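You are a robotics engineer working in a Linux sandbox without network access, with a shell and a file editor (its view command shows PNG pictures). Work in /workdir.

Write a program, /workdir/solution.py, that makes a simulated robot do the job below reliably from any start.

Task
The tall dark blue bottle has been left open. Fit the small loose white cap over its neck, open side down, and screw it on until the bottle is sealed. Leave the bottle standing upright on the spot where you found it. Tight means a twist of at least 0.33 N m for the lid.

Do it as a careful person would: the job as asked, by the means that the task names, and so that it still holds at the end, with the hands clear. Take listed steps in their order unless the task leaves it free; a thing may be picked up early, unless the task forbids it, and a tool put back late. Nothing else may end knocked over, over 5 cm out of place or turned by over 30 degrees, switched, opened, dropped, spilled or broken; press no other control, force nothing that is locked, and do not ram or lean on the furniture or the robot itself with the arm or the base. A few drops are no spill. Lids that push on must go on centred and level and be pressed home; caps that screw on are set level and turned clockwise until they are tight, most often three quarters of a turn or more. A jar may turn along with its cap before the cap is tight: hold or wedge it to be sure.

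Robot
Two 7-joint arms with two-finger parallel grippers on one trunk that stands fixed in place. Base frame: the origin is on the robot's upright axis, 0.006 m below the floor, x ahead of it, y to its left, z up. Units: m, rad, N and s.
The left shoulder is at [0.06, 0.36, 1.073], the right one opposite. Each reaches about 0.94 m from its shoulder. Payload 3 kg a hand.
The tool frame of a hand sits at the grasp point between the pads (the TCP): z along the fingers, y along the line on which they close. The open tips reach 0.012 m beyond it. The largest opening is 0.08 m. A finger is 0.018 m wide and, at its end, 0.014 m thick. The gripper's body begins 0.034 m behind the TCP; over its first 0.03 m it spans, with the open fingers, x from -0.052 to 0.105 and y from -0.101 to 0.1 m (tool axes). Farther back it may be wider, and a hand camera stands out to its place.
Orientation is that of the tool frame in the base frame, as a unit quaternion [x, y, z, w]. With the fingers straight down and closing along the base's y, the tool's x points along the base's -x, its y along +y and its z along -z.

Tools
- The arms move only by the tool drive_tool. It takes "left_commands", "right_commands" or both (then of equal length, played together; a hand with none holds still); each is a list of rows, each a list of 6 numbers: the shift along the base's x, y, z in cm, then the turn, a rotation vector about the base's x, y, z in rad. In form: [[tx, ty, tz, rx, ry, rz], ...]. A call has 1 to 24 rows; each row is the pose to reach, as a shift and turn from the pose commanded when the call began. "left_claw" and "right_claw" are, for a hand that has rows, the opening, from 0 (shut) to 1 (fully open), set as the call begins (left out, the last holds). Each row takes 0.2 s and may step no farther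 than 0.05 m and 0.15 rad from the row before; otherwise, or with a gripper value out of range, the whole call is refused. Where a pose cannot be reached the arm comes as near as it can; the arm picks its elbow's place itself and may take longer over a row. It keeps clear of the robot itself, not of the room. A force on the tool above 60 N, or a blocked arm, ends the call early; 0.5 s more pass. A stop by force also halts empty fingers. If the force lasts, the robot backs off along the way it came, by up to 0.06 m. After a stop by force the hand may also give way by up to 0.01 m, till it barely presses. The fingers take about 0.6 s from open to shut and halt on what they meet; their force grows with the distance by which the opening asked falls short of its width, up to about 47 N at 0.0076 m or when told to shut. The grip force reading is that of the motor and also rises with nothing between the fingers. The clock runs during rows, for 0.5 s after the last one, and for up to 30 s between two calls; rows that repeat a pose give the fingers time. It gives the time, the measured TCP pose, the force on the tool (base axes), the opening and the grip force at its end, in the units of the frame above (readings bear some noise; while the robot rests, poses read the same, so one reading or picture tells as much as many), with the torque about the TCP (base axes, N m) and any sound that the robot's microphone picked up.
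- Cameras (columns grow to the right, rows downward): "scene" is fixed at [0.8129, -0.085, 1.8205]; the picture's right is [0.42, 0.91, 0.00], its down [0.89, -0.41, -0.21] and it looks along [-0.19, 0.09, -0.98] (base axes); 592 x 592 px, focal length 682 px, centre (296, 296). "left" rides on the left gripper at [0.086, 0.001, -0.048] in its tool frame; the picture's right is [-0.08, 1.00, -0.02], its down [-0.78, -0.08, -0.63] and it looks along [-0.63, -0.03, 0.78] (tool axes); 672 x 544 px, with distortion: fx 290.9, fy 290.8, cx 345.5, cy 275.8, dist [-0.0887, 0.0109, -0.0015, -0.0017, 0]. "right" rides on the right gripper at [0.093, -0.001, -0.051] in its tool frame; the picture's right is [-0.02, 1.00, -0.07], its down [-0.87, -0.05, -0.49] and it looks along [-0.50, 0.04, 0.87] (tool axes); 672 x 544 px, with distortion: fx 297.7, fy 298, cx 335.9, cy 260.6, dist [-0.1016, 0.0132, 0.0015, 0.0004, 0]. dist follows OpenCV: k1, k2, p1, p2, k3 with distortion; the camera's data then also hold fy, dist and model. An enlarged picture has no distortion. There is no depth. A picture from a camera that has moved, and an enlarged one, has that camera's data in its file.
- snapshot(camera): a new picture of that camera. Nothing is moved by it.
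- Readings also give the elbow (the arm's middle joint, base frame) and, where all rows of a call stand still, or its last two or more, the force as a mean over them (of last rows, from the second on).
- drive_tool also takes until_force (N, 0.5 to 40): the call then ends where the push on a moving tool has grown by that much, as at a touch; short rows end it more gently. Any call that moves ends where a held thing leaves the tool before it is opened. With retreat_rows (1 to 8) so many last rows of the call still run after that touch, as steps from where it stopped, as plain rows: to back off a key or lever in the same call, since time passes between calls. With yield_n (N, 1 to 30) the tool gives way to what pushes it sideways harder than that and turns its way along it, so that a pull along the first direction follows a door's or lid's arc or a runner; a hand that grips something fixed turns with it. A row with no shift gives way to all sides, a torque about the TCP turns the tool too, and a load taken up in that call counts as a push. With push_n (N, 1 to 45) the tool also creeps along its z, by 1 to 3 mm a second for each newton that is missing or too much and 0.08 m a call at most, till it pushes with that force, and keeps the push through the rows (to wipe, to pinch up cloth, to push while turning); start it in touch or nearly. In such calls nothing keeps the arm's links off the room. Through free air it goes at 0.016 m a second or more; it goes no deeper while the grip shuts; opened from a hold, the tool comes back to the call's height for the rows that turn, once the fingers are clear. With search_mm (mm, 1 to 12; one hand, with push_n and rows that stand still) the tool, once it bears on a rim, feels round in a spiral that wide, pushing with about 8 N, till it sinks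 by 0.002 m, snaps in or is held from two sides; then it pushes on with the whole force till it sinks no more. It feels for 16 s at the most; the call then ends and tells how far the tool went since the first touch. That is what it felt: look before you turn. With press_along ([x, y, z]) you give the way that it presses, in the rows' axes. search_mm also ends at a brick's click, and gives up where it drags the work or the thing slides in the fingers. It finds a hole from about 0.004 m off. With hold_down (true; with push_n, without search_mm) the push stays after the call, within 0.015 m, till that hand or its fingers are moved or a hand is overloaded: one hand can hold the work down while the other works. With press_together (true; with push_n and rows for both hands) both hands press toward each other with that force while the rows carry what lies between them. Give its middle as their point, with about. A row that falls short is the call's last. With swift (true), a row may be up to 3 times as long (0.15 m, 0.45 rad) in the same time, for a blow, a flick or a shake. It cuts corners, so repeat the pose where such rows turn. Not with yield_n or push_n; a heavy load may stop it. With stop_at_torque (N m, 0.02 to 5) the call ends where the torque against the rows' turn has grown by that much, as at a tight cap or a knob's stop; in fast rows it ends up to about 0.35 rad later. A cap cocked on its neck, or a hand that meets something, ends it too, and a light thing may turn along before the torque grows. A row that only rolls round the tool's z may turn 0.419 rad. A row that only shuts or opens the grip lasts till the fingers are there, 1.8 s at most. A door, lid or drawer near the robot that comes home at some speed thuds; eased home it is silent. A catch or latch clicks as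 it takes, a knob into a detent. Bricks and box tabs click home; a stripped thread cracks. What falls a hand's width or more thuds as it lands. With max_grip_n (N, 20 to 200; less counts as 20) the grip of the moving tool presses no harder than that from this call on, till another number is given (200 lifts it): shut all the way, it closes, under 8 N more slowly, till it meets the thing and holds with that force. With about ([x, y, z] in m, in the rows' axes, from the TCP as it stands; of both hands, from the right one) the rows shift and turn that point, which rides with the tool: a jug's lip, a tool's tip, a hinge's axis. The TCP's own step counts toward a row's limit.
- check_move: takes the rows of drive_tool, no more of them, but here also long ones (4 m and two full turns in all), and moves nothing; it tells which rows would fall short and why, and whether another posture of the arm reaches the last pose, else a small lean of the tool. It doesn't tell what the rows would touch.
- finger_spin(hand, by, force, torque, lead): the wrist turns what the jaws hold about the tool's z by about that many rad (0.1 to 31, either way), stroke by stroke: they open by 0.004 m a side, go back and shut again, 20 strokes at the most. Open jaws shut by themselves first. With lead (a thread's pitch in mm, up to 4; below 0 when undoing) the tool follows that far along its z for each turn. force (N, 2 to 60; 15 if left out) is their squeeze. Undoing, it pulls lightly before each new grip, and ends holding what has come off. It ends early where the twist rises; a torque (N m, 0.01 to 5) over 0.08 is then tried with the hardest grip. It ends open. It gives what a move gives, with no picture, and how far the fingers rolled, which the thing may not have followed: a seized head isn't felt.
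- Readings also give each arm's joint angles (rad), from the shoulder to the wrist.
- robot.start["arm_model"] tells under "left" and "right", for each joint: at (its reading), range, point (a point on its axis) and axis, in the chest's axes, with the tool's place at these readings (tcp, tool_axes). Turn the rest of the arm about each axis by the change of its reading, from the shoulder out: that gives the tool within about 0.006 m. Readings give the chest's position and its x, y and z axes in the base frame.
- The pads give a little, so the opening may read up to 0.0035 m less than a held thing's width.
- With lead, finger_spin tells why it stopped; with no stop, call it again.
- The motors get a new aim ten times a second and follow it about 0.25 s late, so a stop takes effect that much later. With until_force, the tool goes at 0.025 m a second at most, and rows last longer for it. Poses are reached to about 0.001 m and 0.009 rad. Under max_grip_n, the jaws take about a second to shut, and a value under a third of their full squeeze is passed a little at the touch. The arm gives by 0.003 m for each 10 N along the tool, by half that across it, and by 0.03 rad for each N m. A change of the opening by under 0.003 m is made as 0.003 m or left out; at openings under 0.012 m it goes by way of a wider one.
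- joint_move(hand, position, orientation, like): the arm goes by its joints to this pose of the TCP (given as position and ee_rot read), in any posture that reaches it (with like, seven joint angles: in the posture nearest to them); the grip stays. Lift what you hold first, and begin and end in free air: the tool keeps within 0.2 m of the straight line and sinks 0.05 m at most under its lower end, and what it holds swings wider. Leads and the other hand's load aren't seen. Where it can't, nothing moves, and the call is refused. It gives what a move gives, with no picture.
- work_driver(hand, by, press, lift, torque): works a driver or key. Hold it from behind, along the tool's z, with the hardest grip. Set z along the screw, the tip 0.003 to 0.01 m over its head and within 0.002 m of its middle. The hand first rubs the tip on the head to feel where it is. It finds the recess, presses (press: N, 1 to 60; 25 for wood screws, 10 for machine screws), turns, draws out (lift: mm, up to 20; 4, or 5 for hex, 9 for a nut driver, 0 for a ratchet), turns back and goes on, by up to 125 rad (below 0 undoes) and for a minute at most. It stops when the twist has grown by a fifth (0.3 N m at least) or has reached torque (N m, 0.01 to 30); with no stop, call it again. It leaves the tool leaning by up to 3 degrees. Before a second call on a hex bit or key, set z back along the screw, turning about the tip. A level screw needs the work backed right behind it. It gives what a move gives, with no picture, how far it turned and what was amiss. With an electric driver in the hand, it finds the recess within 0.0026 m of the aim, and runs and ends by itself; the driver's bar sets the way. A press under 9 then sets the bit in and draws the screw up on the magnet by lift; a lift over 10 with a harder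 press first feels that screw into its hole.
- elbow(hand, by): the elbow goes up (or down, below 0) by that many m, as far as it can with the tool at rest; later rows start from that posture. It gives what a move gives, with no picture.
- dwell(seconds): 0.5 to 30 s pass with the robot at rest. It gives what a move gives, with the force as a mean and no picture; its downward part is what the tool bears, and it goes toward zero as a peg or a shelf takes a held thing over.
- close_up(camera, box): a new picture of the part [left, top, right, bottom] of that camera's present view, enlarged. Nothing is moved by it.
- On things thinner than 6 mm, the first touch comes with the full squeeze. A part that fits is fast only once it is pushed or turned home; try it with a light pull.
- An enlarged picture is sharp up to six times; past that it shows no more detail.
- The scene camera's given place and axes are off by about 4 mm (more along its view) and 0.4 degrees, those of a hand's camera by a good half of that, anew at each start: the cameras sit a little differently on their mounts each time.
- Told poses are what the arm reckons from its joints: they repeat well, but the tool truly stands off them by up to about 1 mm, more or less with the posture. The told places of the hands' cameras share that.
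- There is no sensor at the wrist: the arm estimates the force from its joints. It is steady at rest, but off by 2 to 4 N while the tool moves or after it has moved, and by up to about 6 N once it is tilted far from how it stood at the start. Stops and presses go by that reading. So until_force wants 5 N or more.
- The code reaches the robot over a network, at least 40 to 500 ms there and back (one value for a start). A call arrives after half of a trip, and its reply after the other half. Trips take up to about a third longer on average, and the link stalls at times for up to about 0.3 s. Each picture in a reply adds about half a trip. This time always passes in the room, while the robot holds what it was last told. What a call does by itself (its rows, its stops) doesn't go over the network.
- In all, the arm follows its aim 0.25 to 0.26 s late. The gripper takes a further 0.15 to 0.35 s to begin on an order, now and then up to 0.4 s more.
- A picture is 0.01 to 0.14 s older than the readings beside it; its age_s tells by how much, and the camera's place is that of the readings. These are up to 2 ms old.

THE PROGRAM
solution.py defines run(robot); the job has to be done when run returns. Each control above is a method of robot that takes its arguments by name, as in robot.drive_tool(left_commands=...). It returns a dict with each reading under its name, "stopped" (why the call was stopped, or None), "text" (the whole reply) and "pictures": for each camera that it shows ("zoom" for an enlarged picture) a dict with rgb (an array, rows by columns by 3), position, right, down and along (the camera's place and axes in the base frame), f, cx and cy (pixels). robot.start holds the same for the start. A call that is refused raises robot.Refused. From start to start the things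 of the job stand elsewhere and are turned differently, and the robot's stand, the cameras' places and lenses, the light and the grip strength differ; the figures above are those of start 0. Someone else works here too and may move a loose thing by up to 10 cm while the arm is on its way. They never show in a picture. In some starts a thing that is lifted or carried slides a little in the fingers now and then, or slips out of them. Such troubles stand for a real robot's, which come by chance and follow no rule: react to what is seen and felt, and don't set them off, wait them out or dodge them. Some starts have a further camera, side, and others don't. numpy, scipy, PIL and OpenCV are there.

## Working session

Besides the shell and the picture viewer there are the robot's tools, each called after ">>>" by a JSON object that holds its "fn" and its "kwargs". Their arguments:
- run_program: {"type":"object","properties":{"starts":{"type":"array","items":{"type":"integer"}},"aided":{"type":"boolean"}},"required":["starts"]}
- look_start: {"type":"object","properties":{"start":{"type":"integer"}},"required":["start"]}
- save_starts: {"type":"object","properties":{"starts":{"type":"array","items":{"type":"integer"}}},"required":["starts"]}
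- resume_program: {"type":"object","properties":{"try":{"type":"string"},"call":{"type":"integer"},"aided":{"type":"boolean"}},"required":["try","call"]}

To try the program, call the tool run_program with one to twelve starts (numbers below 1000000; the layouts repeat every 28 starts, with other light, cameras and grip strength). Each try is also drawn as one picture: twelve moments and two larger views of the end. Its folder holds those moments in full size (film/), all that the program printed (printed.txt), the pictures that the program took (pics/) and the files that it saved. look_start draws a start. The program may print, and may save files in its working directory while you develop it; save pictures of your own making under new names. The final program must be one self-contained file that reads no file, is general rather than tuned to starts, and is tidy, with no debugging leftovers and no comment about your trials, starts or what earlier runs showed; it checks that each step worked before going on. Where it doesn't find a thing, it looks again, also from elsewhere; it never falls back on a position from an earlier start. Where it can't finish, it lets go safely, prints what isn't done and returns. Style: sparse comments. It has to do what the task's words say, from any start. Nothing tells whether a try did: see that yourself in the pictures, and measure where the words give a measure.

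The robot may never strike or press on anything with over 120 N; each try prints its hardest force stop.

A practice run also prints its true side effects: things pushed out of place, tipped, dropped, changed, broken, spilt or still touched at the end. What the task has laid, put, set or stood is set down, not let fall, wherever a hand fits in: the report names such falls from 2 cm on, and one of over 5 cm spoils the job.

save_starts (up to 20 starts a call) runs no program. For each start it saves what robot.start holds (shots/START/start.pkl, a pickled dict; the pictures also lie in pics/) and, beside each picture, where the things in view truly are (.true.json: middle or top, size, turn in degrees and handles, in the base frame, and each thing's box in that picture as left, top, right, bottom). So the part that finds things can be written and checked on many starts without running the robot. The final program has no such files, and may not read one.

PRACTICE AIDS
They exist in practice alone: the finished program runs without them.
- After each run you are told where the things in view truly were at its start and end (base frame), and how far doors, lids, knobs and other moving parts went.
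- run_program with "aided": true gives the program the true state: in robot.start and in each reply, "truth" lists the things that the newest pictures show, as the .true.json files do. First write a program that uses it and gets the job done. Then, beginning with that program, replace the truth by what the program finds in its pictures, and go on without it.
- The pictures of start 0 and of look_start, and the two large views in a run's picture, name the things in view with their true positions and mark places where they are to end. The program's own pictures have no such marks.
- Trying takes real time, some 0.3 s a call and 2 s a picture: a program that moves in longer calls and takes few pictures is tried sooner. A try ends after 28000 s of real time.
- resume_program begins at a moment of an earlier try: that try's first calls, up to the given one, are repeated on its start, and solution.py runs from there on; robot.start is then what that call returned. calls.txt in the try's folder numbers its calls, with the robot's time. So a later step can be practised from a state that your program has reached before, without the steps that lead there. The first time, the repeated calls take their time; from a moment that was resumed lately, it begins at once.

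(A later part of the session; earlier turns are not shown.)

```bash
cd /workdir; wc -l dev/p_*.py; cat dev/build.sh; cat dev/p_job.py
```

```text
   49 dev/p_debug.py
  521 dev/p_job.py
   88 dev/p_motion.py
  180 dev/p_plan.py
  386 dev/p_vision.py
 1224 total
cd /workdir/dev
if [ "$1" = final ]; then cat p_vision.py p_motion.py p_plan.py p_job.py | grep -v '#DBG' > ../solution.py
else cat p_vision.py p_motion.py p_plan.py p_job.py $1 p_debug.py > ../solution.py; fi
python3 -m py_compile ../solution.py


POSTURE_DOWN = [0.2, -0.2, 0.1, 2.0, 0.0, 1.35, 0.3]
POSTURE_LEVEL = [-0.9, 0.8, 1.2, 2.2, 2.4, 0.7, -0.4]
WIDE, AROUND_CAP = 0.08, 0.056
LIGHT_GRIP, HARD_GRIP = 20, 200
SEATED, SCREWED_DOWN, LEVEL = 0.0065, 0.0105, 0.06  # how deep the cap sits on the neck, and how it may lean
TWIST_AIM, TWIST_LEAST = 0.62, 0.46  # 0.33 N m is asked for, and the arms read a twist to about 0.1 N m
ROUNDS = 20


class Job:
    def __init__(self, robot):
        self.rig = Rig(robot)
        self.bench = Bench()
        self.bench_z = self.foot = self.cap = self.mouth = self.home = None
        self.bottle_turn = 0.0
        self.cap_size = 1.0
        self.upturned = self.on_neck = self.sealed = False
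        self.holds = dict.fromkeys(HANDS)

    # Moving

    def is_level(self, hand):
        return self.rig.axes(hand)[2, 2] > -0.5

    def go(self, hand, place, axes=None, **options):
        for _ in range(2):
            stopped = self.rig.move(hand, place, axes, **options)
            miss = np.linalg.norm(self.rig.place(hand) - place)
            if stopped or miss < 0.0016:
                break
        if stopped or miss > 0.008:
            raise Setback(f"the {hand} hand did not get there: {stopped or 'out of reach'}")

    def rest(self, hand, level, swing=0.0):
        """Takes an empty hand up and back to where it overlooks the bench."""
        rig, shoulder = self.rig, SHOULDER[hand]
        toward = rig.robot.start[hand + "_position"] if self.foot is None else self.foot
        yaw = bearing(toward - shoulder) + swing
        out = heading(yaw + 0.15 * SIDE[hand])
        poses = {False: (shoulder + 0.46 * out + 0.11 * UP, pointing_down(yaw)),
                 True: (shoulder + 0.56 * out + 0.10 * UP, pointing_level(yaw - 0.3 * SIDE[hand]))}
        rig.move(hand, *poses[self.is_level(hand)])
        if level != self.is_level(hand):
            place, axes = poses[level]
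            rig.call("joint_move", hand=hand, position=place.tolist(),
                     orientation=Rotation.from_matrix(axes).as_quat().tolist(),
                     like=POSTURE_LEVEL if level else POSTURE_DOWN)

    def overhead(self, hand, place, axes):
        """The point over place that clears the bottle, drawn in as far as the arm needs."""
        point = np.r_[place[:2], self.bench_z + CLEAR_HEIGHT]
        while spare_reach(hand, point, axes[:, 2]) < 0.012:
            point -= 0.003 * heading(bearing(point - SHOULDER[hand]))
        return point

    def rise(self, hand):
        rig = self.rig
        if self.bench_z is not None and rig.place(hand)[2] < self.bench_z + CLEAR_HEIGHT - 0.01:
            self.go(hand, rig.place(hand) + 0.025 * UP, speed=0.04)
            self.go(hand, self.overhead(hand, rig.place(hand), rig.axes(hand)), speed=0.1)

    def in_the_way(self, hand):
        return obstacles(self.foot, OTHER[hand] if self.holds[OTHER[hand]] == "bottle" else None)

    # Looking

    def recognise(self, views):
        """Finds the bottle, the cap and the bench in views from afar; tells whether it did."""
        z, z_spread = (BENCH_GUESS, 0.012) if self.bench_z is None else (self.bench_z, 0.001)
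        cap, certainty, names = loose_caps(views, z)
        if certainty > 0.7:
            names = HANDS if set(HANDS) <= set(names) else names
            cap = fit_white([views[name] for name in names], cap_shape, np.r_[cap, 0, 0, 1],
                            [0.01, 0.01, z_spread, FIXED, FIXED, 0.05], (0.012, 0.006, 0.003))[0][:3]
        if self.bench_z is None and certainty > 1.2:
            z, z_spread = cap[2] - CAP_H / 2, FIXED
        foot, share = fit_bottle(views.values(), spot_bottle(views.values(), z)[0], z_spread)
        print("recognise", foot, share, cap, certainty, names)  #DBG
        if share < 0.6:
            return False
        self.bench_z = foot[2] if self.bench_z is None else self.bench_z
        self.foot = np.r_[foot[:2], self.bench_z]
        self.bench.add([views[hand] for hand in HANDS], self.bench_z)
        self.on_neck = self.sealed or (certainty < 1.2 and any(shows_cap_on(v, self.foot) for v in views.values()))
        self.cap = None if self.on_neck else cap
        return self.on_neck or certainty > 0.7

    def survey(self):
        if self.rig.now is self.rig.robot.start and self.recognise(self.rig.look_round()):
            self.stand_back()
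            return
        for swing in (0.0, 0.3, -0.3, -0.6, 0.6):
            for hand in sorted(HANDS, key=lambda hand: -swing * SIDE[hand]):
                self.rest(hand, False, swing)
            if self.recognise(self.rig.look_round()):
                return
        raise Setback("the upright bottle and its cap were not both seen")

    def check_places(self):
        """Makes sure that no camera shows the bottle or the loose cap at a new place."""
        views = self.rig.look_round()
        if self.cap is not None:
            cap, certainty, _ = loose_caps(views, self.bench_z)
            print("check cap", cap, certainty, _)  #DBG
            if certainty > 0.9 and apart(cap, self.cap) > 0.03:
                raise Setback("the cap has been moved")
        if "bottle" not in self.holds.values():
            foot, share = fit_bottle(views.values(), spot_bottle(views.values(), self.bench_z)[0])
            print("check bottle", foot, share)  #DBG
            if share > 0.7 and apart(foot, self.foot) > 0.02:
                raise Setback("the bottle has been moved")

    def sight_bottle(self, hand, allowed):
        """Refines the bottle's place from this hand's camera."""
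        foot, share = fit_bottle([self.rig.look(hand)], self.foot)
        print("sight bottle", foot, share)  #DBG
        if share < 0.7 or apart(foot, self.foot) > allowed:
            raise Setback("the bottle is not where it was seen")
        self.foot = np.r_[foot[:2], self.bench_z]

    def sight_cap(self, hand, earlier=()):
        """Refines the place of the cap on the bench; returns the views that agree on it."""
        view = self.rig.look(hand)
        spread = [0.008, 0.008, 0.002, FIXED, FIXED, 0.01]
        cap, share = fit_white([view], cap_shape, np.r_[self.cap, 0, 0, self.cap_size], spread, (0.01, 0.004, 0.002))
        print("sight cap", cap, share)  #DBG
        if share < 0.8:
            middle, axis, share_on_edge = fit_cap_on_edge(view, self.cap, self.bench_z)
            print("NOTE edge", share, middle, axis, share_on_edge)  #DBG
            if share_on_edge > 0.8:
                self.topple_cap(hand, middle, axis)
                raise Setback("the cap stood on its edge")
        if share < 0.55:
            raise Setback("the cap is not where it was seen")
        views = [*earlier, view] if apart(cap[:3], self.cap) < 0.002 else [view]
        if len(views) > 1:
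            cap, _ = fit_white(views, cap_shape, np.r_[cap[:5], 1], spread, (0.002, 0.001))
            self.cap_size, self.bench_z = cap[5], cap[2] - cap[5] * CAP_H / 2
            self.foot = np.r_[self.foot[:2], self.bench_z]
            print("  joint", cap, _)  #DBG
        self.cap = cap[:3]
        return views

    def sight_held_cap(self, hand, view):
        """The middle of the held cap's rim and the cap's axis."""
        fingers = self.rig.axes(hand)[:, 2]
        guess = np.r_[self.rig.place(hand) + CAP_DEPTH * fingers, np.cross(fingers, UP)[:2], self.cap_size]
        cap, share = fit_white([view], cap_shape, guess, [0.004] * 3 + [0.1, 0.1, FIXED], (0.007, 0.003, 0.001))
        print("held cap", (cap[:3] - self.rig.place(hand)) @ self.rig.axes(hand) * 1000, np.degrees(cap[3:5]), share)  #DBG
        if share < 0.5:
            raise Setback("the cap does not sit well in the fingers")
        axis = turn([cap[3], cap[4], 0]) @ UP
        return cap[:3] - CAP_H / 2 * axis, axis

    def sight_mouth(self, view, shape, reach):
        mouth, share = fit_white([view], shape, np.r_[self.mouth[:2], self.bench_z + BOTTLE_H, 0, 0, self.cap_size],
                                 [reach, reach, 0.001, FIXED, FIXED, 0.015], (reach, reach / 2, 0.002, 0.001))
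        print("mouth", mouth, share)  #DBG
        if share < 0.5:
            raise Setback("the bottle's neck is not where it should be")
        self.mouth = mouth[:3]

    def sight_seat(self, hand):
        """The middle of the cap on the neck, how deep it sits and how far it leans."""
        view = self.rig.look(hand)
        cap, share = fit_white([view], cap_shape, np.r_[self.mouth + (CAP_H / 2 - 0.0105) * UP, 0, 0, self.cap_size],
                               [0.002, 0.002, 0.003, 0.05, 0.05, FIXED], (0.003, 0.0015, 0.001))
        if share < 0.5:
            raise Setback("the cap is not seen on the neck")
        mouth, _ = fit_white([view], lambda eye: collar_shape(eye)[:1], np.r_[cap[:2], self.mouth[2], 0, 0, 1],
                             [FIXED, FIXED, 0.003, FIXED, FIXED, FIXED], (0.002, 0.001))
        print("seat", cap, share, mouth[2], _, "depth", mouth[2] - cap[2] + CAP_H / 2)  #DBG
        return cap[:3], mouth[2] - cap[2] + CAP_H / 2, np.hypot(cap[3], cap[4])

    # The bottle

    def bottle_pose(self, foot, yaw, back=0.0, up=0.0):
        place = np.r_[foot[:2], self.bench_z + HOLD_HEIGHT + up] - (HOLD_DEPTH + back) * heading(yaw)
        return place, pointing_level(yaw)

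    def clasp_bottle(self, hand):
        self.rig.grip(hand, 0, HARD_GRIP)
        if not self.rig.grips(hand, BOTTLE_R):
            raise Setback("the fingers missed the bottle")

    def take_bottle(self, hand):
        self.rest(hand, level=True)
        yaw = hold_yaw(hand, self.foot)
        for back, up, allowed in ((0.12, 0.17, 0.025), (0.10, 0.0, 0.015), (0.056, 0.0, 0.008)):
            self.go(hand, *self.bottle_pose(self.foot, yaw, back, up))
            self.sight_bottle(hand, allowed)
        self.holds[hand] = "bottle"
        self.go(hand, *self.bottle_pose(self.foot, yaw, 0.04), speed=0.04)
        self.go(hand, *self.bottle_pose(self.foot, yaw), speed=0.03)
        self.clasp_bottle(hand)
        if self.home is None:
            self.home = self.foot

    def stand_bottle(self, hand):
        """Sets the bottle down and opens the fingers round it."""
        if self.rig.grips(hand, BOTTLE_R) and self.rig.place(hand)[2] > self.bench_z + HOLD_HEIGHT + 0.003:
            self.rig.touch_down(hand, self.bench_z + HOLD_HEIGHT)
        if self.rig.opening(hand) < WIDE - 0.003:
            self.rig.grip(hand, WIDE)

    def carry_bottle(self, hand, spot, yaw):
        """Carries the bottle upright, just over the bench, and stands it on the spot between the open fingers."""
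        rig = self.rig
        if self.cap is not None:
            self.check_places()
        for _ in range(6):
            before = bearing(rig.axes(hand)[:, 2])
            stopped = (rig.move(hand, rig.place(hand) + CARRY_HEIGHT * UP, speed=0.02)
                       or rig.move(hand, *self.bottle_pose(spot, yaw, up=CARRY_HEIGHT), 0.025, 0.15, until_force=8))
            if stopped: print("NOTE carry", stopped)  #DBG
            self.stand_bottle(hand)
            now = bearing(rig.axes(hand)[:, 2])
            self.bottle_turn += now - before
            self.foot = np.r_[rig.place(hand)[:2], self.bench_z] + HOLD_DEPTH * heading(now)
            if apart(self.foot, spot) < 0.005:
                return
            self.go(hand, *self.bottle_pose(self.foot, now), speed=0.03)
            self.clasp_bottle(hand)
        raise Setback("the bottle could not be carried there")

    def leave_bottle(self, hand):
        rig = self.rig
        self.stand_bottle(hand)
        rig.move(hand, rig.place(hand) - 0.08 * heading(bearing(rig.axes(hand)[:, 2])), speed=0.04)
        self.holds[hand] = None
        self.withdraw(hand)

    def withdraw(self, hand):
        rig = self.rig
        if rig.opening(hand) < WIDE - 0.003:
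            rig.grip(hand, WIDE)
        if not self.is_level(hand):
            self.rise(hand)
        elif rig.place(hand)[2] < self.bench_z + BOTTLE_H:
            rig.move(hand, rig.place(hand) - 0.02 * rig.axes(hand)[:, 2] + 0.22 * UP)
        self.rest(hand, self.is_level(hand))

    # The cap

    def pinch_cap(self, hand, force=LIGHT_GRIP):
        self.rig.grip(hand, 0, force)
        if not self.rig.grips(hand, CAP_R):
            raise Setback("the fingers missed the cap")

    def take_cap(self, hand, may_lean):
        rig = self.rig
        pick = choose_pick(hand, self.cap, self.in_the_way(hand), may_lean)
        if pick is None:
            raise Setback("there is no room to take the cap")
        axes = pointing_down(*pick)
        if self.is_level(hand):
            self.rest(hand, level=False)
        self.go(hand, self.overhead(hand, self.cap, axes), axes)
        if "bottle" not in self.holds.values():
            self.check_places()
        self.sight_cap(hand)
        views = ()
        for height, speed, opening in ((0.11, 0.15, WIDE), (0.035, 0.1, WIDE), (0.0, 0.03, AROUND_CAP)):
            self.go(hand, self.cap - CAP_DEPTH * axes[:, 2] + height * UP, axes, speed=speed, claw=opening)
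            views = self.sight_cap(hand, views)
        if shows_hollow(views[-1], self.cap) != self.upturned:
            self.upturned = not self.upturned
            raise Setback("the cap lies the other way up")
        place = self.cap - CAP_DEPTH * axes[:, 2]
        if np.linalg.norm(place - rig.place(hand)) > 0.0012:
            self.go(hand, place, axes, speed=0.01)
        self.pinch_cap(hand)
        self.holds[hand] = "cap"

    def lay_cap(self, hand):
        """Lays the held cap on the bench: right below if it is low, or else at a free place."""
        rig = self.rig
        if rig.place(hand)[2] > self.bench_z + 0.03:
            spot = spot_for_cap(hand, self.bench, self.foot, self.in_the_way(hand))
            axes = pointing_down(bearing(spot - SHOULDER[hand]))
            self.rise(hand)
            self.go(hand, self.overhead(hand, spot, axes), axes, speed=0.1)
            self.go(hand, spot + (CAP_DEPTH + 0.011) * UP, axes, speed=0.1)
        rig.touch_down(hand, self.bench_z + CAP_H / 2 + CAP_DEPTH)
        rig.grip(hand, WIDE)
        self.holds[hand] = None

    def shift_cap(self, hand, spot):
        rig = self.rig
        self.take_cap(hand, may_lean=True)
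        self.go(hand, rig.place(hand) + 0.008 * UP, speed=0.03)
        self.go(hand, rig.place(hand) + (spot - self.cap) * [1, 1, 0], speed=0.08)
        self.lay_cap(hand)
        self.cap = spot

    def topple_cap(self, hand, middle, axis):
        """Nudges a cap that stands on its edge over with the shut fingertips."""
        axis = axis if axis @ (middle - self.foot) > 0 else -axis
        beside = middle + 0.035 * axis + CAP_R * UP
        self.go(hand, beside + 0.05 * UP)
        self.rig.grip(hand, 0, LIGHT_GRIP)
        self.go(hand, beside, speed=0.04)
        self.go(hand, beside - 0.04 * axis, speed=0.015)

    def rock_cap(self, hand, yaw, depth, lean, heights):
        """Pinches the cap with the hand leaning one way, and sets it down with the hand leaning the other."""
        def pose(height, lean):
            axes = pointing_down(yaw, lean)
            return np.r_[self.cap[:2], self.bench_z + height] - depth * axes[:, 2], axes

        self.go(hand, *pose(heights[0], ROCK_FROM), speed=0.03, claw=AROUND_CAP)
        self.pinch_cap(hand)
        self.go(hand, *pose(0.028, ROCK_FROM), speed=0.03)
        self.go(hand, *pose(0.028, lean))
        self.rig.move(hand, *pose(heights[1], lean), speed=0.008, until_force=8)
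        self.rig.grip(hand, AROUND_CAP)

    def turn_cap_over(self, hand):
        """Rocks the upturned cap onto its edge, and from there onto its open side."""
        yaw = rocking_yaw(hand, self.cap, self.foot)
        for axes in (self.rig.axes(hand), pointing_down(bearing(self.cap - SHOULDER[hand])), pointing_down(yaw)):
            self.go(hand, self.cap + 0.045 * UP, axes, speed=0.05)
        self.sight_cap(hand)
        self.rock_cap(hand, yaw, 0.009, ROCK_TO, (CAP_H / 2, CAP_R))
        self.rig.look_round()  #DBG
        self.rock_cap(hand, yaw, 0.004, -0.8, (CAP_R, 0.013))
        self.rig.look_round()  #DBG
        self.upturned = False

    def seat_cap(self, hand):
        """Lines the held cap up with the neck by sight and lowers it on."""
        rig = self.rig
        axes = pointing_down(bearing(self.mouth - SHOULDER[hand]))
        self.rise(hand)
        self.go(hand, self.mouth + 0.052 * UP, axes, speed=0.1)
        touching = False
        for attempt in range(14):
            view = rig.look(hand)
            rim, axis = self.sight_held_cap(hand, view)
            self.sight_mouth(view, collar_shape, 0.003 if attempt else 0.008)
            mouth = self.mouth
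            if touching:
                mouth = view.place + (mouth - view.place) * (rim - view.place)[2] / (mouth - view.place)[2]
            print("miss", (mouth - rim) * 1000, touching)  #DBG
            lean = np.cross(axis, UP)
            askew = np.linalg.norm(lean) > 0.035
            righting = turn(lean * askew)
            axes = righting @ axes
            target = mouth + righting @ (rig.place(hand) - rim)
            if touching:
                self.go(hand, rig.place(hand) + 0.002 * UP, speed=0.01)
            if touching or askew or attempt == 0 or apart(mouth, rim) > 0.0004:
                self.go(hand, target + (0.002 if touching else 0.005) * UP, axes, speed=0.04)
                if not touching and attempt < 3:
                    continue
            rig.move(hand, target - 0.014 * UP, speed=0.006, until_force=6)
            if not rig.grips(hand, CAP_R):
                raise Setback("the cap slipped out of the fingers")
            if attempt in (7, 11) and target[2] - rig.place(hand)[2] < SEATED:
                rig.drive(hand, np.zeros((3, 6)), push_n=8, search_mm=3)
            print("sunk", round(target[2] - rig.place(hand)[2], 4), attempt)  #DBG
            if target[2] - rig.place(hand)[2] > SEATED:
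                self.holds[hand], self.cap = None, None
                return
            touching = True
        raise Setback("the cap does not go over the neck")

    def unseat_cap(self, hand):
        """Backs a cap that sits wrongly off the thread and lifts it."""
        rig = self.rig
        rig.call("finger_spin", hand=hand, by=-7.0, force=LIGHT_GRIP, lead=-3.8, torque=1.5)
        self.pinch_cap(hand)
        if rig.move(hand, rig.place(hand) + 0.015 * UP, speed=0.01, until_force=12):
            raise Setback("the cap is stuck askew")
        self.holds[hand] = "cap"

    def regrasp(self, hand, place, roll):
        """Opens the fingers, rolls them back round the seated cap and looks at it."""
        self.rig.grip(hand, AROUND_CAP)
        self.go(hand, place, pointing_down(bearing(place - SHOULDER[hand]) + roll), spin=0.7)
        return self.sight_seat(hand)

    def stroke(self, hand, force, rows, steps, limit, **options):
        """Turns the cap clockwise in steps until both arms together read the limit; returns the twists."""
        rig = self.rig

        def twist():
            return (rig.twist(hand) - rig.twist(OTHER[hand])) / 2

        idle, twists = twist(), []
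        self.pinch_cap(hand, force)
        while len(twists) < steps and max(twists, default=0) < limit:
            stopped = rig.drive(hand, np.outer(rows, [0, 0, 0, 0, 0, -1]), **options)
            if stopped:
                raise Setback(f"the turn was stopped: {stopped}")
            twists.append(twist() - idle)
        print("NOTE stroke" if force > 20 else "stroke", force, np.round(twists, 2), "idle", round(idle, 2))  #DBG
        return twists

    def screw_cap(self, hand, cap):
        """Runs the cap down lightly and then tightens it; tells whether it went on level and all the way."""
        resists = False
        for count in range(12):
            cap, depth, lean = self.regrasp(hand, cap + CAP_DEPTH * UP, 0.3 if resists else 1.0)
            if depth < SEATED or lean > LEVEL:
                return False
            if not resists:
                twists = self.stroke(hand, LIGHT_GRIP, [0.125, 0.25, 0.375, 0.5, 0.5], 4, 0.28, push_n=5)
                resists = twists[-1] >= 0.28 or count >= 3
                cap[2] -= 0.0003 * len(twists)
                continue
            twists = self.stroke(hand, HARD_GRIP, [0.007, 0.015, 0.015, 0.015], 24, TWIST_AIM)
            if twists[-1] >= TWIST_AIM or np.mean(twists[-8:]) >= TWIST_LEAST:
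                self.rig.grip(hand, AROUND_CAP)
                _, depth, lean = self.sight_seat(hand)
                self.sealed = depth > SCREWED_DOWN and lean < LEVEL
                print("NOTE depth", round(depth * 1000, 1), "lean", round(np.degrees(lean), 1))  #DBG
                return self.sealed
            resists = False
        return False

    # The whole job

    def cap_bottle(self, hand):
        """Puts the cap on and tightens it while the other hand holds the bottle."""
        rig, holder = self.rig, OTHER[hand]
        self.mouth = np.r_[(rig.place(holder) + HOLD_DEPTH * rig.axes(holder)[:, 2])[:2], self.bench_z + BOTTLE_H]
        if self.on_neck:
            self.rest(hand, level=False)
            for height, reach in ((0.06, 0.008), (0.03, 0.004)):
                self.go(hand, self.mouth + height * UP, pointing_down(bearing(self.mouth - SHOULDER[hand])), speed=0.1)
                self.sight_mouth(rig.look(hand), capped_shape, reach)
            self.go(hand, self.mouth + 0.005 * UP, speed=0.03)
        else:
            self.take_cap(hand, may_lean=False)
        for _ in range(3):
            if self.holds[hand]:
                self.seat_cap(hand)
            if self.screw_cap(hand, self.mouth + (CAP_H / 2 - 0.0095) * UP):
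                self.withdraw(hand)
                return
            self.unseat_cap(hand)
        raise Setback("the cap does not run down the thread")

    def close_bottle(self):
        """One round of work: makes room if that is needed, or else caps the bottle."""
        plan = plan_work(self.bench, self.foot, self.cap, self.upturned)
        print(plan)  #DBG
        capper, mover, holder = plan.capper, plan.mover, OTHER[plan.capper]
        if plan.side_spot is not None:
            self.take_bottle(mover)
            self.carry_bottle(mover, plan.side_spot, hold_yaw(mover, plan.side_spot))
        elif plan.cap_spot is not None:
            self.shift_cap(capper, plan.cap_spot)
            if self.upturned:
                self.turn_cap_over(capper)
        else:
            if apart(plan.work_spot, self.foot) > 0:
                self.take_bottle(mover)
                self.carry_bottle(mover, plan.work_spot, hold_yaw(mover, plan.work_spot))
                if mover == holder:
                    self.go(holder, *self.bottle_pose(self.foot, hold_yaw(holder, self.foot)), speed=0.03)
                    self.clasp_bottle(holder)
                else:
                    self.leave_bottle(mover)
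            if not self.holds[holder]:
                self.take_bottle(holder)
            self.cap_bottle(capper)

    def return_bottle(self):
        holder = next((hand for hand in HANDS if self.holds[hand]), None)
        mover = max(HANDS, key=lambda hand: (
            min(spare_for_bottle(hand, self.home), spare_for_bottle(hand, self.foot), 0.016), hand == holder))
        if mover != holder:
            self.stand_back()
            self.take_bottle(mover)
        as_found = bearing(self.rig.axes(mover)[:, 2]) - self.bottle_turn
        self.carry_bottle(mover, self.home, nearest_hold_yaw(mover, self.home, as_found))

    def stand_back(self):
        """Sets down whatever is held and takes both hands clear."""
        for hand in sorted(HANDS, key=self.is_level):
            if self.holds[hand] == "bottle":
                self.leave_bottle(hand)
                continue
            if self.holds[hand] == "cap" and self.rig.grips(hand, CAP_R):
                self.lay_cap(hand)
            self.holds[hand] = None
            self.withdraw(hand)

    def advance(self):
        """Looks at how things stand and does the next part of the job; tells whether it was done already."""
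        self.survey()
        if self.sealed and apart(self.foot, self.home) < 0.015:
            return True
        if not self.sealed:
            self.close_bottle()
        if self.sealed and apart(self.foot, self.home) > 0.004:
            self.return_bottle()
        return False

    def attempt(self, step):
        try:
            return step() is not False
        except (Setback, self.rig.robot.Refused) as setback:
            print("Setback:", setback)
            self.rig.look_round()  #DBG
            return False


def run(robot):
    job = Job(robot)
    for _ in range(ROUNDS):
        if job.attempt(job.advance):
            print("Done: the cap is tight and the bottle stands where it was found.")
            return
        if not any(job.attempt(job.stand_back) for _ in range(4)):
            break
    print("Not done:", "the bottle is not back on its spot." if job.sealed else "the bottle is not sealed.")
```

```bash
cd /workdir; cat dev/p_motion.py dev/p_debug.py
```

```text
def pointing_down(yaw, lean=0.0):
    """Tool axes with the fingers down, tipped by lean toward yaw, and the camera on the other side."""
    x, z = -heading(yaw), -UP
    y = np.cross(z, x)
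    return turn(-lean * y) @ np.column_stack([x, y, z])


def pointing_level(yaw):
    """Tool axes with the fingers level and the camera on top."""
    z = heading(yaw)
    return np.column_stack([UP, np.cross(z, UP), z])


class Setback(Exception):
    """A step that did not work."""


class Rig:
    """The robot, with its latest readings and its calibrated cameras."""

    def __init__(self, robot):
        self.robot = robot
        self.now = robot.start
        self.lenses = {}

    def call(self, control, **arguments):
        self.now = getattr(self.robot, control)(**arguments)
        return self.now

    def place(self, hand):
        return np.array(self.now[hand + "_position"], float)

    def axes(self, hand):
        return Rotation.from_quat(self.now[hand + "_ee_rot"]).as_matrix()

    def opening(self, hand):
        return self.now[hand + "_opening"]

    def twist(self, hand):
        return self.now[hand + "_wrist_torque"][2]

    def view(self, camera, picture):
        if camera in HANDS and camera not in self.lenses:
            mount, gain, share = calibrate(picture, self.place(camera), self.axes(camera), self.opening(camera))
            if share > 0.6:
                self.lenses[camera] = mount, gain
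        return View(picture, *self.lenses.get(camera, ()))

    def look(self, camera):
        return self.view(camera, self.robot.snapshot(camera=camera)["pictures"][camera])

    def look_round(self):
        if self.now is self.robot.start:
            return {camera: self.view(camera, picture) for camera, picture in self.now["pictures"].items()}
        return {camera: self.look(camera) for camera in self.robot.start["pictures"]}

    def drive(self, hand, rows, claw=None, **options):
        if claw is not None:
            options[hand + "_claw"] = float(np.clip(claw / 0.08, 0, 1))
        rows = (np.asarray(rows, float) * [100, 100, 100, 1, 1, 1]).tolist()
        return self.call("drive_tool", **{hand + "_commands": rows}, **options)["stopped"]

    def move(self, hand, place, axes=None, speed=0.15, spin=0.45, **options):
        """Goes straight to a pose with eased ends; returns why it stopped early, if it did."""
        while True:
            roll = np.zeros(3) if axes is None else turn_between(self.axes(hand), axes)
            way = np.r_[place - self.place(hand), roll]
            steps = max(np.linalg.norm(way[:3]) / speed, np.linalg.norm(roll) / spin) / 0.2
            legs = int(steps / 21) + 1
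            pace = np.r_[0.5, np.ones(int(steps / legs)), 0.5, 0]
            stopped = self.drive(hand, np.cumsum(pace)[:, None] / pace.sum() * way / legs, **options)
            if stopped or legs == 1:
                return stopped

    def grip(self, hand, opening, force=200):
        self.drive(hand, np.zeros((6, 6)), claw=opening, max_grip_n=force)

    def grips(self, hand, radius):
        return abs(self.opening(hand) + 0.001 - 2 * radius) < 0.005 and self.now[hand + "_finger_force"] > 5

    def touch_down(self, hand, z):
        """Lowers what is held until it bears, which is expected with the TCP at the height z."""
        for _ in range(3):
            self.move(hand, np.r_[self.place(hand)[:2], z - 0.003], speed=0.006, until_force=6)
            if self.place(hand)[2] < z + 0.002:
                break


_run = run
def run(robot):
    import pickle, traceback, time
    np.set_printoptions(precision=4, suppress=True, linewidth=200)
    first = dict(robot.start)
    if "time_s" not in first: first = dict(robot.dwell(seconds=0.5))
    if len(first.get("pictures") or ()) < 3:
        first["pictures"] = {c: robot.snapshot(camera=c)["pictures"][c] for c in ("scene", "right", "left")}
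    class Spy:
        Refused = robot.Refused
        start = first
        last = first
        shots = []
        n = 0
        def __getattr__(self, name):
            def f(**kw):
                Spy.n += 1
                hands = [h for h in HANDS if h + "_commands" in kw or kw.get("hand") == h]
                args = {k: (np.round(v, 3).tolist() if not isinstance(v, (str, bool)) else v) for k, v in kw.items() if not k.endswith("_commands") and k != 'hand'}
                try:
                    r = getattr(robot, name)(**kw)
                except robot.Refused as e:
                    print(f"  #{Spy.n} {name} REFUSED {e}"); raise
                if name == "snapshot":
                    p = dict(r["pictures"][kw["camera"]]); p["rgb"] = cv2.imencode(".png", p["rgb"])[1]
                    Spy.shots.append(dict(n=Spy.n, cam=kw["camera"], pic=p, now={k: v for k, v in Spy.last.items() if k != "pictures"}, truth=r.get("truth"), who=[x.name for x in traceback.extract_stack()[-6:-1]]))
                    tr = [(t["centre"], t["yaw"], t["tilt"]) for t in r.get("truth") or [] if t["name"] == "release agent bottle"]
                    print(f"  #{Spy.n} snap {kw['camera']} {tr or ''}")
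                elif "time_s" in r:
                    Spy.last = r
                    extra = [l for l in r["text"].split("\n") if not l.startswith(("time_s", "left_", "right_", "chest", "left joints allow", "right joints allow"))]
                    print(f"  #{Spy.n} t={r['time_s']} {name} {args or ''}", *[f"{h[0].upper()} {r[h+'_position']} F{r[h+'_ft_force']} T{r[h+'_wrist_torque']} o={r[h+'_opening']} g={r[h+'_finger_force']}" + (f" q={np.round(r[h+'_joint angles'],1).tolist()}").replace(", ", ",") for h in hands or HANDS], extra or "")
                else:
                    print(f"  #{Spy.n} {name}", r["text"])
                return r
            return f
    import io, contextlib
    log = io.StringIO()
    try:
        with contextlib.redirect_stdout(log):
            _run(Spy())
    finally:
        open("log.txt", "w").write(log.getvalue())
        for l in log.getvalue().split("\n"):
            if l.startswith(("SETBACK", "sunk", "Done", "Not done", "Setback", "NOTE")) or "REFUSED" in l or "sound" in l: print(l[:30] + " .. " + l[-130:] if len(l) > 170 else l)
        pickle.dump((robot.start, Spy.shots), open("shots.pkl", "wb"))
        print("cpu", round(time.process_time(), 1))
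```

```bash
cd /workdir; cat dev/p_vision.py
```

```text
"""Screws the loose white cap onto the dark blue bottle and leaves the bottle where it stood."""
from collections import namedtuple

import cv2
import numpy as np
from scipy import ndimage
from scipy.optimize import least_squares
from scipy.spatial.transform import Rotation

UP = np.array([0.0, 0.0, 1.0])
HANDS = ("left", "right")
FIXED = 1e-5  # the spread of a parameter that a fit must not change

# Nominal shapes; places, heights and the exact sizes are measured.
BENCH_GUESS = 0.745
BOTTLE_PROFILE = np.array([  # height, radius
    [0.0, 0.0349], [0.187, 0.0349], [0.194, 0.0336], [0.222, 0.0165], [0.227, 0.016], [0.248, 0.016]])
BOTTLE_H, BOTTLE_R, NECK_R = 0.247, 0.035, 0.016
COLLAR_R, COLLAR_TOP, COLLAR_FOOT = 0.0194, -0.0155, -0.0172  # heights count from the mouth
CAP_H, CAP_R = 0.0155, 0.019
PAD_CORNER = np.array([0.010, 0.0091, -0.0047])  # tool axes; y counts from the pad's face


def unit(v):
    v = np.asarray(v, float)
    return v / np.maximum(np.linalg.norm(v, axis=-1, keepdims=True), 1e-12)


def heading(yaw):
    yaw = np.asarray(yaw, float)
    return np.stack([np.cos(yaw), np.sin(yaw), np.zeros_like(yaw)], -1)


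def bearing(v):
    return np.arctan2(v[..., 1], v[..., 0])


def apart(a, b):
    return np.linalg.norm((np.asarray(a) - b)[..., :2], axis=-1)


def turn(vector):
    return Rotation.from_rotvec(vector).as_matrix()


def turn_between(a, b):
    return Rotation.from_matrix(b @ a.T).as_rotvec()


class View:
    """A picture with its camera; mount corrects the camera's place and turn, in its own axes."""

    def __init__(self, picture, mount=np.zeros(6), gain=1.0):
        self.rgb = (np.asarray(picture["rgb"]) * np.asarray(gain)).astype(np.float32)
        u, _, vt = np.linalg.svd(np.array([picture[k] for k in ("right", "down", "along")], float))
        self.place = np.asarray(picture["position"], float) + mount[:3] @ u @ vt
        self.axes = turn(mount[3:]) @ u @ vt
        self.focal = np.array([picture["f"], picture.get("fy", picture["f"])], float)
        self.centre = np.array([picture["cx"], picture["cy"]], float) - 0.5
        self.dist = np.asarray(picture.get("dist", np.zeros(5)), float)
        self.size = np.array(self.rgb.shape[1::-1])

    def distort(self, n):
        k1, k2, p1, p2, k3 = self.dist
        x, y = n[..., 0], n[..., 1]
        rr = np.minimum(x * x + y * y, 3.0)
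        g = 1 + rr * (k1 + rr * (k2 + rr * k3))
        return np.stack([x * g + 2 * p1 * x * y + p2 * (rr + 2 * x * x),
                         y * g + 2 * p2 * x * y + p1 * (rr + 2 * y * y)], -1)

    def project(self, points):
        q = (np.asarray(points) - self.place) @ self.axes.T
        n = np.clip(q[..., :2] / np.maximum(q[..., 2:], 1e-6), -5, 5)
        return self.distort(n) * self.focal + self.centre

    def on_plane(self, pixels, z):
        seen = (np.asarray(pixels, float) - self.centre) / self.focal
        n = seen.copy()
        for _ in range(20):
            n += seen - self.distort(n)
        rays = np.concatenate([n, np.ones_like(n[..., :1])], -1) @ self.axes
        return self.place + rays * (z - self.place[2]) / np.minimum(rays[..., 2:], -1e-3)

    def shows(self, pixels, margin=1):
        return np.all((pixels >= margin) & (pixels <= self.size - 1 - margin), axis=-1)

    def channels(self, blur=0.7):
        return np.moveaxis(cv2.GaussianBlur(self.rgb, (0, 0), blur), 2, 0)

    def indigo(self):
        r, g, b = self.channels()
        return np.clip((b - g - np.abs(r - g)) / (np.maximum(b, g) + 10) / 0.35, -0.3, 1)

    def green(self):
        r, g, b = self.channels(1.0)
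        return ((g - r) / (g + 10) > 0.25) & (b < 1.45 * g)

    def bottle_tint(self):
        """High on dark blue, middling on the label and on grey, low on green."""
        r, g, b = self.channels()
        return self.indigo() + np.clip((r + b - 2 * g) / (r + g + b + 15) / 0.4, -1, 0.3)

    def white(self):
        return self.channels(0.5).min(0)


def sample(image, pixels):
    flat = pixels.reshape(-1, 2)
    values = ndimage.map_coordinates(image.astype(np.float32), flat.T[::-1], order=1, mode="nearest")
    return values.reshape(pixels.shape[:-1])


def find_edges(view, image, points, outward, reach):
    """Finds where image falls most steeply within reach (m) of each point, going outward."""
    pixels = view.project(points)
    sight = unit(points - view.place)
    along = unit(np.cross(sight, outward))
    tangent = unit(view.project(points + 1e-4 * along) - pixels)
    normal = np.stack([tangent[:, 1], -tangent[:, 0]], -1)
    scale = np.sum((view.project(points + 1e-4 * np.cross(along, sight)) - pixels) * normal, -1) / 1e-4
    normal *= np.where(scale < 0, -1, 1)[:, None]
    span = np.clip(np.abs(scale) * reach, 2.5, 70)
    steps = np.arange(-np.ceil(span.max()) - 2, np.ceil(span.max()) + 2.1, 0.5)
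    lines = pixels[:, None] + steps[:, None] * normal[:, None]
    fall = -ndimage.gaussian_filter1d(sample(image, lines), 1.6, axis=1, order=1) * 7
    usable = (np.abs(steps) <= span[:, None]) & view.shows(lines, 2)
    best = np.argmax(np.where(usable, fall * (1 - 0.3 * (steps / span[:, None]) ** 2), -1e9), 1)
    best = np.clip(best, 1, len(steps) - 2)
    rows = np.arange(len(points))
    before, peak, after = (fall[rows, best + k] for k in (-1, 0, 1))
    offset = steps[best] + 0.25 * np.clip((after - before) / np.maximum(2 * peak - before - after, 1e-9), -1, 1)
    real = usable[rows, best] & (peak >= before) & (peak >= after) & view.shows(pixels, 2)
    return pixels + offset[:, None] * normal, normal, np.where(real, peak, 0)


def fit_outlines(cues, guess, spread, reaches):
    """Fits parameters so that outlines lie on picture edges.

    A cue is (view, image, least fall, outline); outline(parameters, camera place) gives points and the
    outward normals of the planes of sight through them. Returns the parameters and each cue's matched share.
    """
    guess, spread = np.asarray(guess, float), np.asarray(spread, float)
    z = np.zeros(len(guess))

    def misses(z):
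        return [np.sum((view.project(outline(guess + z * spread, view.place)[0]) - at) * normal, -1)[fall > least]
                for (view, _, least, outline), (at, normal, fall) in zip(cues, edges)]

    def cost(z):
        e = np.concatenate(misses(z)) / soft
        return np.r_[np.sign(e) * np.sqrt(np.log1p(e * e)), z]

    for reach in reaches:
        edges = [find_edges(view, image, *outline(guess + z * spread, view.place), reach)
                 for view, image, _, outline in cues]
        for _ in range(2):
            soft = max(0.7, np.median(np.abs(np.concatenate(misses(z) + [[0]]))))
            z = least_squares(cost, z, diff_step=None, max_nfev=12, method="trf").x
    shares = [np.sum(np.abs(e) < 1.5) / len(edge[0]) for e, edge in zip(misses(z), edges)]
    return guess + z * spread, np.array(shares)


def contrasts(cue, guess, shifts, depth):
    """How far the image falls across each point of an outline; not a number outside the picture."""
    view, image, _, outline = cue
    points, normals = outline(guess, view.place)
    inside, outside = (view.project(points + shifts + side * depth * normals) for side in (-1, 1))
    return np.where(view.shows(outside), sample(image, inside) - sample(image, outside), np.nan)


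def slide_outlines(cues, guess, radius, depth):
    """Slides outlines over the bench to where they stand out most."""
    grid = np.linspace(-radius, radius, 33)
    shifts = np.stack(np.meshgrid(grid, grid, [0]), -1).reshape(-1, 1, 3)
    score = sum(np.nansum(contrasts(cue, guess, shifts, depth), 1) for cue in cues)
    return np.r_[guess[:3] + shifts[np.argmax(score), 0], guess[3:]]


def line_normals(points, direction, outward, eye):
    n = unit(np.cross(points - eye, direction))
    return n * np.sign(np.sum(n * outward, -1, keepdims=True))


def calibrate(picture, tcp, axes, opening):
    """Finds a hand camera's true place and its colour cast from the fingers that it shows."""
    view = View(picture)
    points, directions, outward, whites = [], [], [], []
    for side in (-1, 1):
        corner = (PAD_CORNER + [0, opening / 2, 0]) * [1, side, 1]
        for way in ([0, 0, 1], [-1, 0, 0]):
            for length in np.linspace(0.003, 0.014, 14):
                points.append(corner + length * np.array(way))
                directions.append(way)
                outward.append([0, -side, 0])
        whites += [corner + [0, side * 0.0025, length] for length in np.linspace(0.003, 0.013, 10)]
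        whites += [corner + [-length, side * 0.003, -0.005] for length in np.linspace(0.004, 0.014, 10)]
    points, whites = (tcp + np.array(p) @ axes.T for p in (points, whites))
    normals = line_normals(points, np.array(directions) @ axes.T, np.array(outward) @ axes.T, view.place)

    def as_told(p, mount):
        return view.place + ((p - view.place) @ view.axes.T - mount[:3]) @ turn(mount[3:]).T @ view.axes

    cue = (view, view.channels(0.5).mean(0), 25, lambda mount, eye: (as_told(points, mount), normals))
    mount, share = fit_outlines([cue], np.zeros(6), [0.004] * 3 + [0.003] * 3, (0.007, 0.003, 0.001))
    pixels = view.project(as_told(whites, mount))
    colours = np.stack([sample(c, pixels) for c in view.channels(1.0)], -1) + 1
    unclipped = colours.max(1) < 250
    colours = colours[unclipped] if unclipped.sum() >= 5 else colours
    gain = np.median(colours.mean(1, keepdims=True) / colours, 0)
    return mount, gain, share[0]


def arc(radius, height, angles, eye, outward):
    """Points of a level circle round the z axis, with the normals of their planes of sight."""
    points = radius * heading(angles) + height * UP
    way = outward[0] * heading(angles) + outward[1] * UP
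    return points, line_normals(points, heading(angles + np.pi / 2), way, eye)


def flanks(heights, radii, slopes, eye):
    """Both silhouette lines of a body of revolution round the z axis."""
    half = np.arccos(np.clip((radii + slopes * (eye[2] - heights)) / np.hypot(*eye[:2]), -1, 1))
    ways = [heading(bearing(eye) + side * half) for side in (-1, 1)]
    return (np.vstack([radii[:, None] * w + heights[:, None] * UP for w in ways]),
            unit(np.vstack([w - slopes[:, None] * UP for w in ways])))


def placed(shape):
    """Makes an outline from a shape; its parameters are place (3), lean (2) and relative size."""
    def outline(x, eye):
        axes = turn([x[3], x[4], 0])
        points, normals = (np.vstack(p) for p in zip(*shape((eye - x[:3]) @ axes / x[5])))
        return x[:3] + x[5] * points @ axes.T, normals @ axes.T
    return outline


def bottle_shape(eye):
    heights = np.r_[np.linspace(0.007, 0.055, 10), np.linspace(0.07, 0.17, 6), np.linspace(0.18, 0.193, 6),
                    np.linspace(0.203, 0.218, 3), 0.24, 0.245]
    radii = np.interp(heights, *BOTTLE_PROFILE.T)
    slopes = (np.interp(heights + 1e-3, *BOTTLE_PROFILE.T) - radii) / 1e-3
    fan = bearing(eye) + np.linspace(-1.2, 1.2, 14)
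    return [flanks(heights, radii, slopes, eye),
            arc(0.034, 0.001, fan, eye, (0, -1)),
            arc(NECK_R, BOTTLE_H, fan[::2] + (np.pi if eye[2] > BOTTLE_H else 0), eye, (0, 1))]


def cap_shape(eye):
    """The cap's silhouette, round its middle."""
    near = CAP_H / 2 * np.sign(eye[2])
    half = np.arccos(min(CAP_R / np.hypot(*eye[:2]), 0.9))
    face_seen = abs(eye[2]) > CAP_H / 2
    front = bearing(eye) + np.linspace(-half, half, 24)[1:-1]
    back = bearing(eye) + np.linspace(half, 2 * np.pi - half, 24)[1:-1]
    return [arc(CAP_R, -near, front, eye, (0.1, -np.sign(near))),
            arc(CAP_R, near, back if face_seen else front, eye, (0.1 * face_seen, np.sign(near))),
            flanks(np.linspace(-0.3, 0.3, 3) * CAP_H, np.full(3, CAP_R), np.zeros(3), eye)]


def collar_shape(eye):
    """The near edges of the white collar, round the middle of the bottle's mouth."""
    fan = np.linspace(-1, 1, 30)
    return [arc(COLLAR_R, COLLAR_FOOT, bearing(eye) + 1.55 * fan, eye, (1, 0)),
            arc(NECK_R, COLLAR_TOP, bearing(eye) + 1.3 * fan, eye, (-1, 0))]


def capped_shape(eye):
    """The cap and the collar as one patch of white, round the middle of the bottle's mouth."""
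    middle = (CAP_H / 2 - 0.011) * UP
    return [(points + middle, normals) for points, normals in cap_shape(eye - middle)[1:]] + collar_shape(eye)[:1]


def spot_bottle(views, bench_z):
    """The foot point at which the views best show a slim, upright, dark blue body."""
    x, y = np.meshgrid(np.arange(0.2, 1.15, 0.008), np.arange(-1.0, 1.0, 0.008))
    feet = np.stack([x.ravel(), y.ravel(), np.full(x.size, bench_z)], -1)
    feet = feet[apart(feet, 0) > 0.45]
    axis = feet[:, None] + np.array([0.008, 0.025, 0.042, 0.058, 0.18, 0.195, 0.21])[:, None] * UP
    score = np.zeros(len(feet))
    for view in views:
        blue = np.clip(view.indigo() * 2 - 0.6, 0, 1)
        aside = 1.5 * BOTTLE_R * unit(np.cross(feet - view.place, UP))[:, None]
        inner, left, right = (sample(blue, p) * view.shows(p)
                              for p in map(view.project, (axis, axis + aside, axis - aside)))
        score += np.maximum(np.mean(inner - 0.6 * (left + right), 1), 0)
    peak = (score >= 0.93 * score.max()) & (apart(feet, feet[np.argmax(score)]) < 0.07)
    return feet[peak].mean(0), score.max()


def spot_caps(view, bench_z):
    """Middles of pale blobs of the cap's size that lie on green, each with a weight."""
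    green, white = view.green(), view.white()
    pale = ~green & (view.indigo() < 0.45) & (white > 45)
    count, labels, boxes, middles = cv2.connectedComponentsWithStats(
        cv2.morphologyEx(pale.astype(np.uint8), cv2.MORPH_OPEN, np.ones((3, 3), np.uint8)))
    found = []
    for k in range(1, count):
        if not 20 < boxes[k, 4] < 40000:
            continue
        middle = view.on_plane(middles[k], bench_z + CAP_H / 2)
        if not 0.4 < apart(middle, 0) < 1.3:
            continue
        rim = view.project(placed(cap_shape)(np.r_[middle, 0, 0, 1], view.place)[0])
        ratio = boxes[k, 4] / max(cv2.contourArea(cv2.convexHull(rim.astype(np.float32))), 1)
        around = middles[k] + 1.35 * (rim - middles[k]) + 2 * unit(rim - middles[k])
        on_green = np.mean(sample(green, around))
        bright = np.percentile(white[labels == k], 80) / (np.median(sample(white, around)) + 10)
        if 0.45 < ratio < 1.9 and on_green > 0.55 and bright > 1.8:
            found.append((middle, on_green * min(ratio, 1.2 / ratio, 1)))
    return found


def fit_bottle(views, foot, z_spread=0.001):
    """The upright bottle's foot, and the largest share of its outline that a view confirms."""
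    cues = [(view, view.bottle_tint(), 0.5, placed(bottle_shape)) for view in views]
    guess = slide_outlines(cues, np.r_[foot, 0, 0, 1], 0.048, 0.006)
    bottle, _ = fit_outlines(cues, guess, [0.01, 0.01, z_spread, FIXED, FIXED, 0.003], (0.008, 0.004, 0.003))
    falls = np.array([contrasts(cue, bottle, 0, 0.005) for cue in cues])
    return bottle[:3], np.max(np.mean(falls > 0.6, 1) / np.maximum(np.mean(np.isfinite(falls), 1), 0.7))


def fit_white(views, shape, guess, spread, reaches):
    """Fits a white part; returns its parameters and the largest share of its outline that a view confirms."""
    cues = [(view, np.sqrt(view.white() + 20), 1.2, placed(shape)) for view in views]
    part, shares = fit_outlines(cues, guess, spread, reaches)
    return part, shares.max()


def fit_cap_on_edge(view, cap, bench_z):
    """The best fit of a cap that stands like a wheel: its middle, its axis and the share confirmed."""
    middle = view.on_plane(view.project(cap), bench_z + CAP_R)
    wheel, share = max((fit_white([view], cap_shape, np.r_[middle, np.pi / 2 * heading(yaw)[:2], 1],
                                  [0.01, 0.01, 0.002, 0.2, 0.2, FIXED], (0.014, 0.005, 0.002))
                        for yaw in np.arange(0, np.pi, np.pi / 6)), key=lambda fit: fit[1])
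    axis = turn([wheel[3], wheel[4], 0]) @ UP
    return wheel[:3], heading(bearing(axis)), share * (abs(axis[2]) < 0.3)


def shows_hollow(view, cap):
    """An upturned cap is darker inside than on its rim."""
    ring = CAP_R * heading(np.linspace(0, 2 * np.pi, 24, endpoint=False))
    inside, rim = (np.median(sample(view.white(), view.project(cap + CAP_H / 2 * UP + r * ring))) for r in (0.6, 0.93))
    return inside < 0.75 * rim


def shows_cap_on(view, foot):
    cue = (view, np.log(view.white() + 20), 0.5, placed(cap_shape))
    cap = slide_outlines([cue], np.r_[foot + (BOTTLE_H - 0.004) * UP, 0, 0, 1], 0.012, 0.008)
    return np.mean(contrasts(cue, cap, 0, 0.008) > 0.95) > 0.7


def loose_caps(views, bench_z):
    """The place where most views see the cap on the bench, how sure that is, and the names of those views."""
    blobs = [(middle, weight, name) for name, view in views.items() for middle, weight in spot_caps(view, bench_z)]
    groups = [[blob for blob in blobs if apart(blob[0], middle) < 0.03] for middle, _, _ in blobs]
    if not groups:
        return None, 0.0, ()
    middles, weights, names = zip(*max(groups, key=lambda group: sum(blob[1] for blob in group)))
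    return np.mean(middles, 0), sum(weights), names


class Bench:
    """Where the green bench top has been seen, on a grid over the base's x and y."""

    CORNER, CELL, CELLS = np.array([-0.2, -1.3]), 0.01, (170, 260)

    def __init__(self):
        self.seen = np.zeros(self.CELLS, np.uint8)
        self.points = self.CORNER + self.CELL * np.moveaxis(np.indices(self.CELLS), 0, 2)
        self.depth = np.zeros(self.CELLS)

    def add(self, views, z):
        for view in views:
            pixels = view.project(np.dstack([self.points, np.full(self.CELLS, z)]))
            green = (sample(view.green(), pixels) > 0.5) & view.shows(pixels)
            self.seen |= ndimage.binary_opening(green, np.ones((4, 4)))
        disc = cv2.getStructuringElement(cv2.MORPH_ELLIPSE, (15, 15))
        top = ndimage.binary_fill_holes(cv2.morphologyEx(self.seen, cv2.MORPH_CLOSE, disc))
        self.depth = (ndimage.distance_transform_edt(top) - 0.5) * self.CELL

    def margin(self, points):
        return sample(self.depth.T, (np.asarray(points)[..., :2] - self.CORNER) / self.CELL)

    def spots(self, z, margin):
        xy = self.points[(self.depth >= margin) & (apart(self.points, 0) < 1.1)]
        return np.column_stack([xy, np.full(len(xy), z)])
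```

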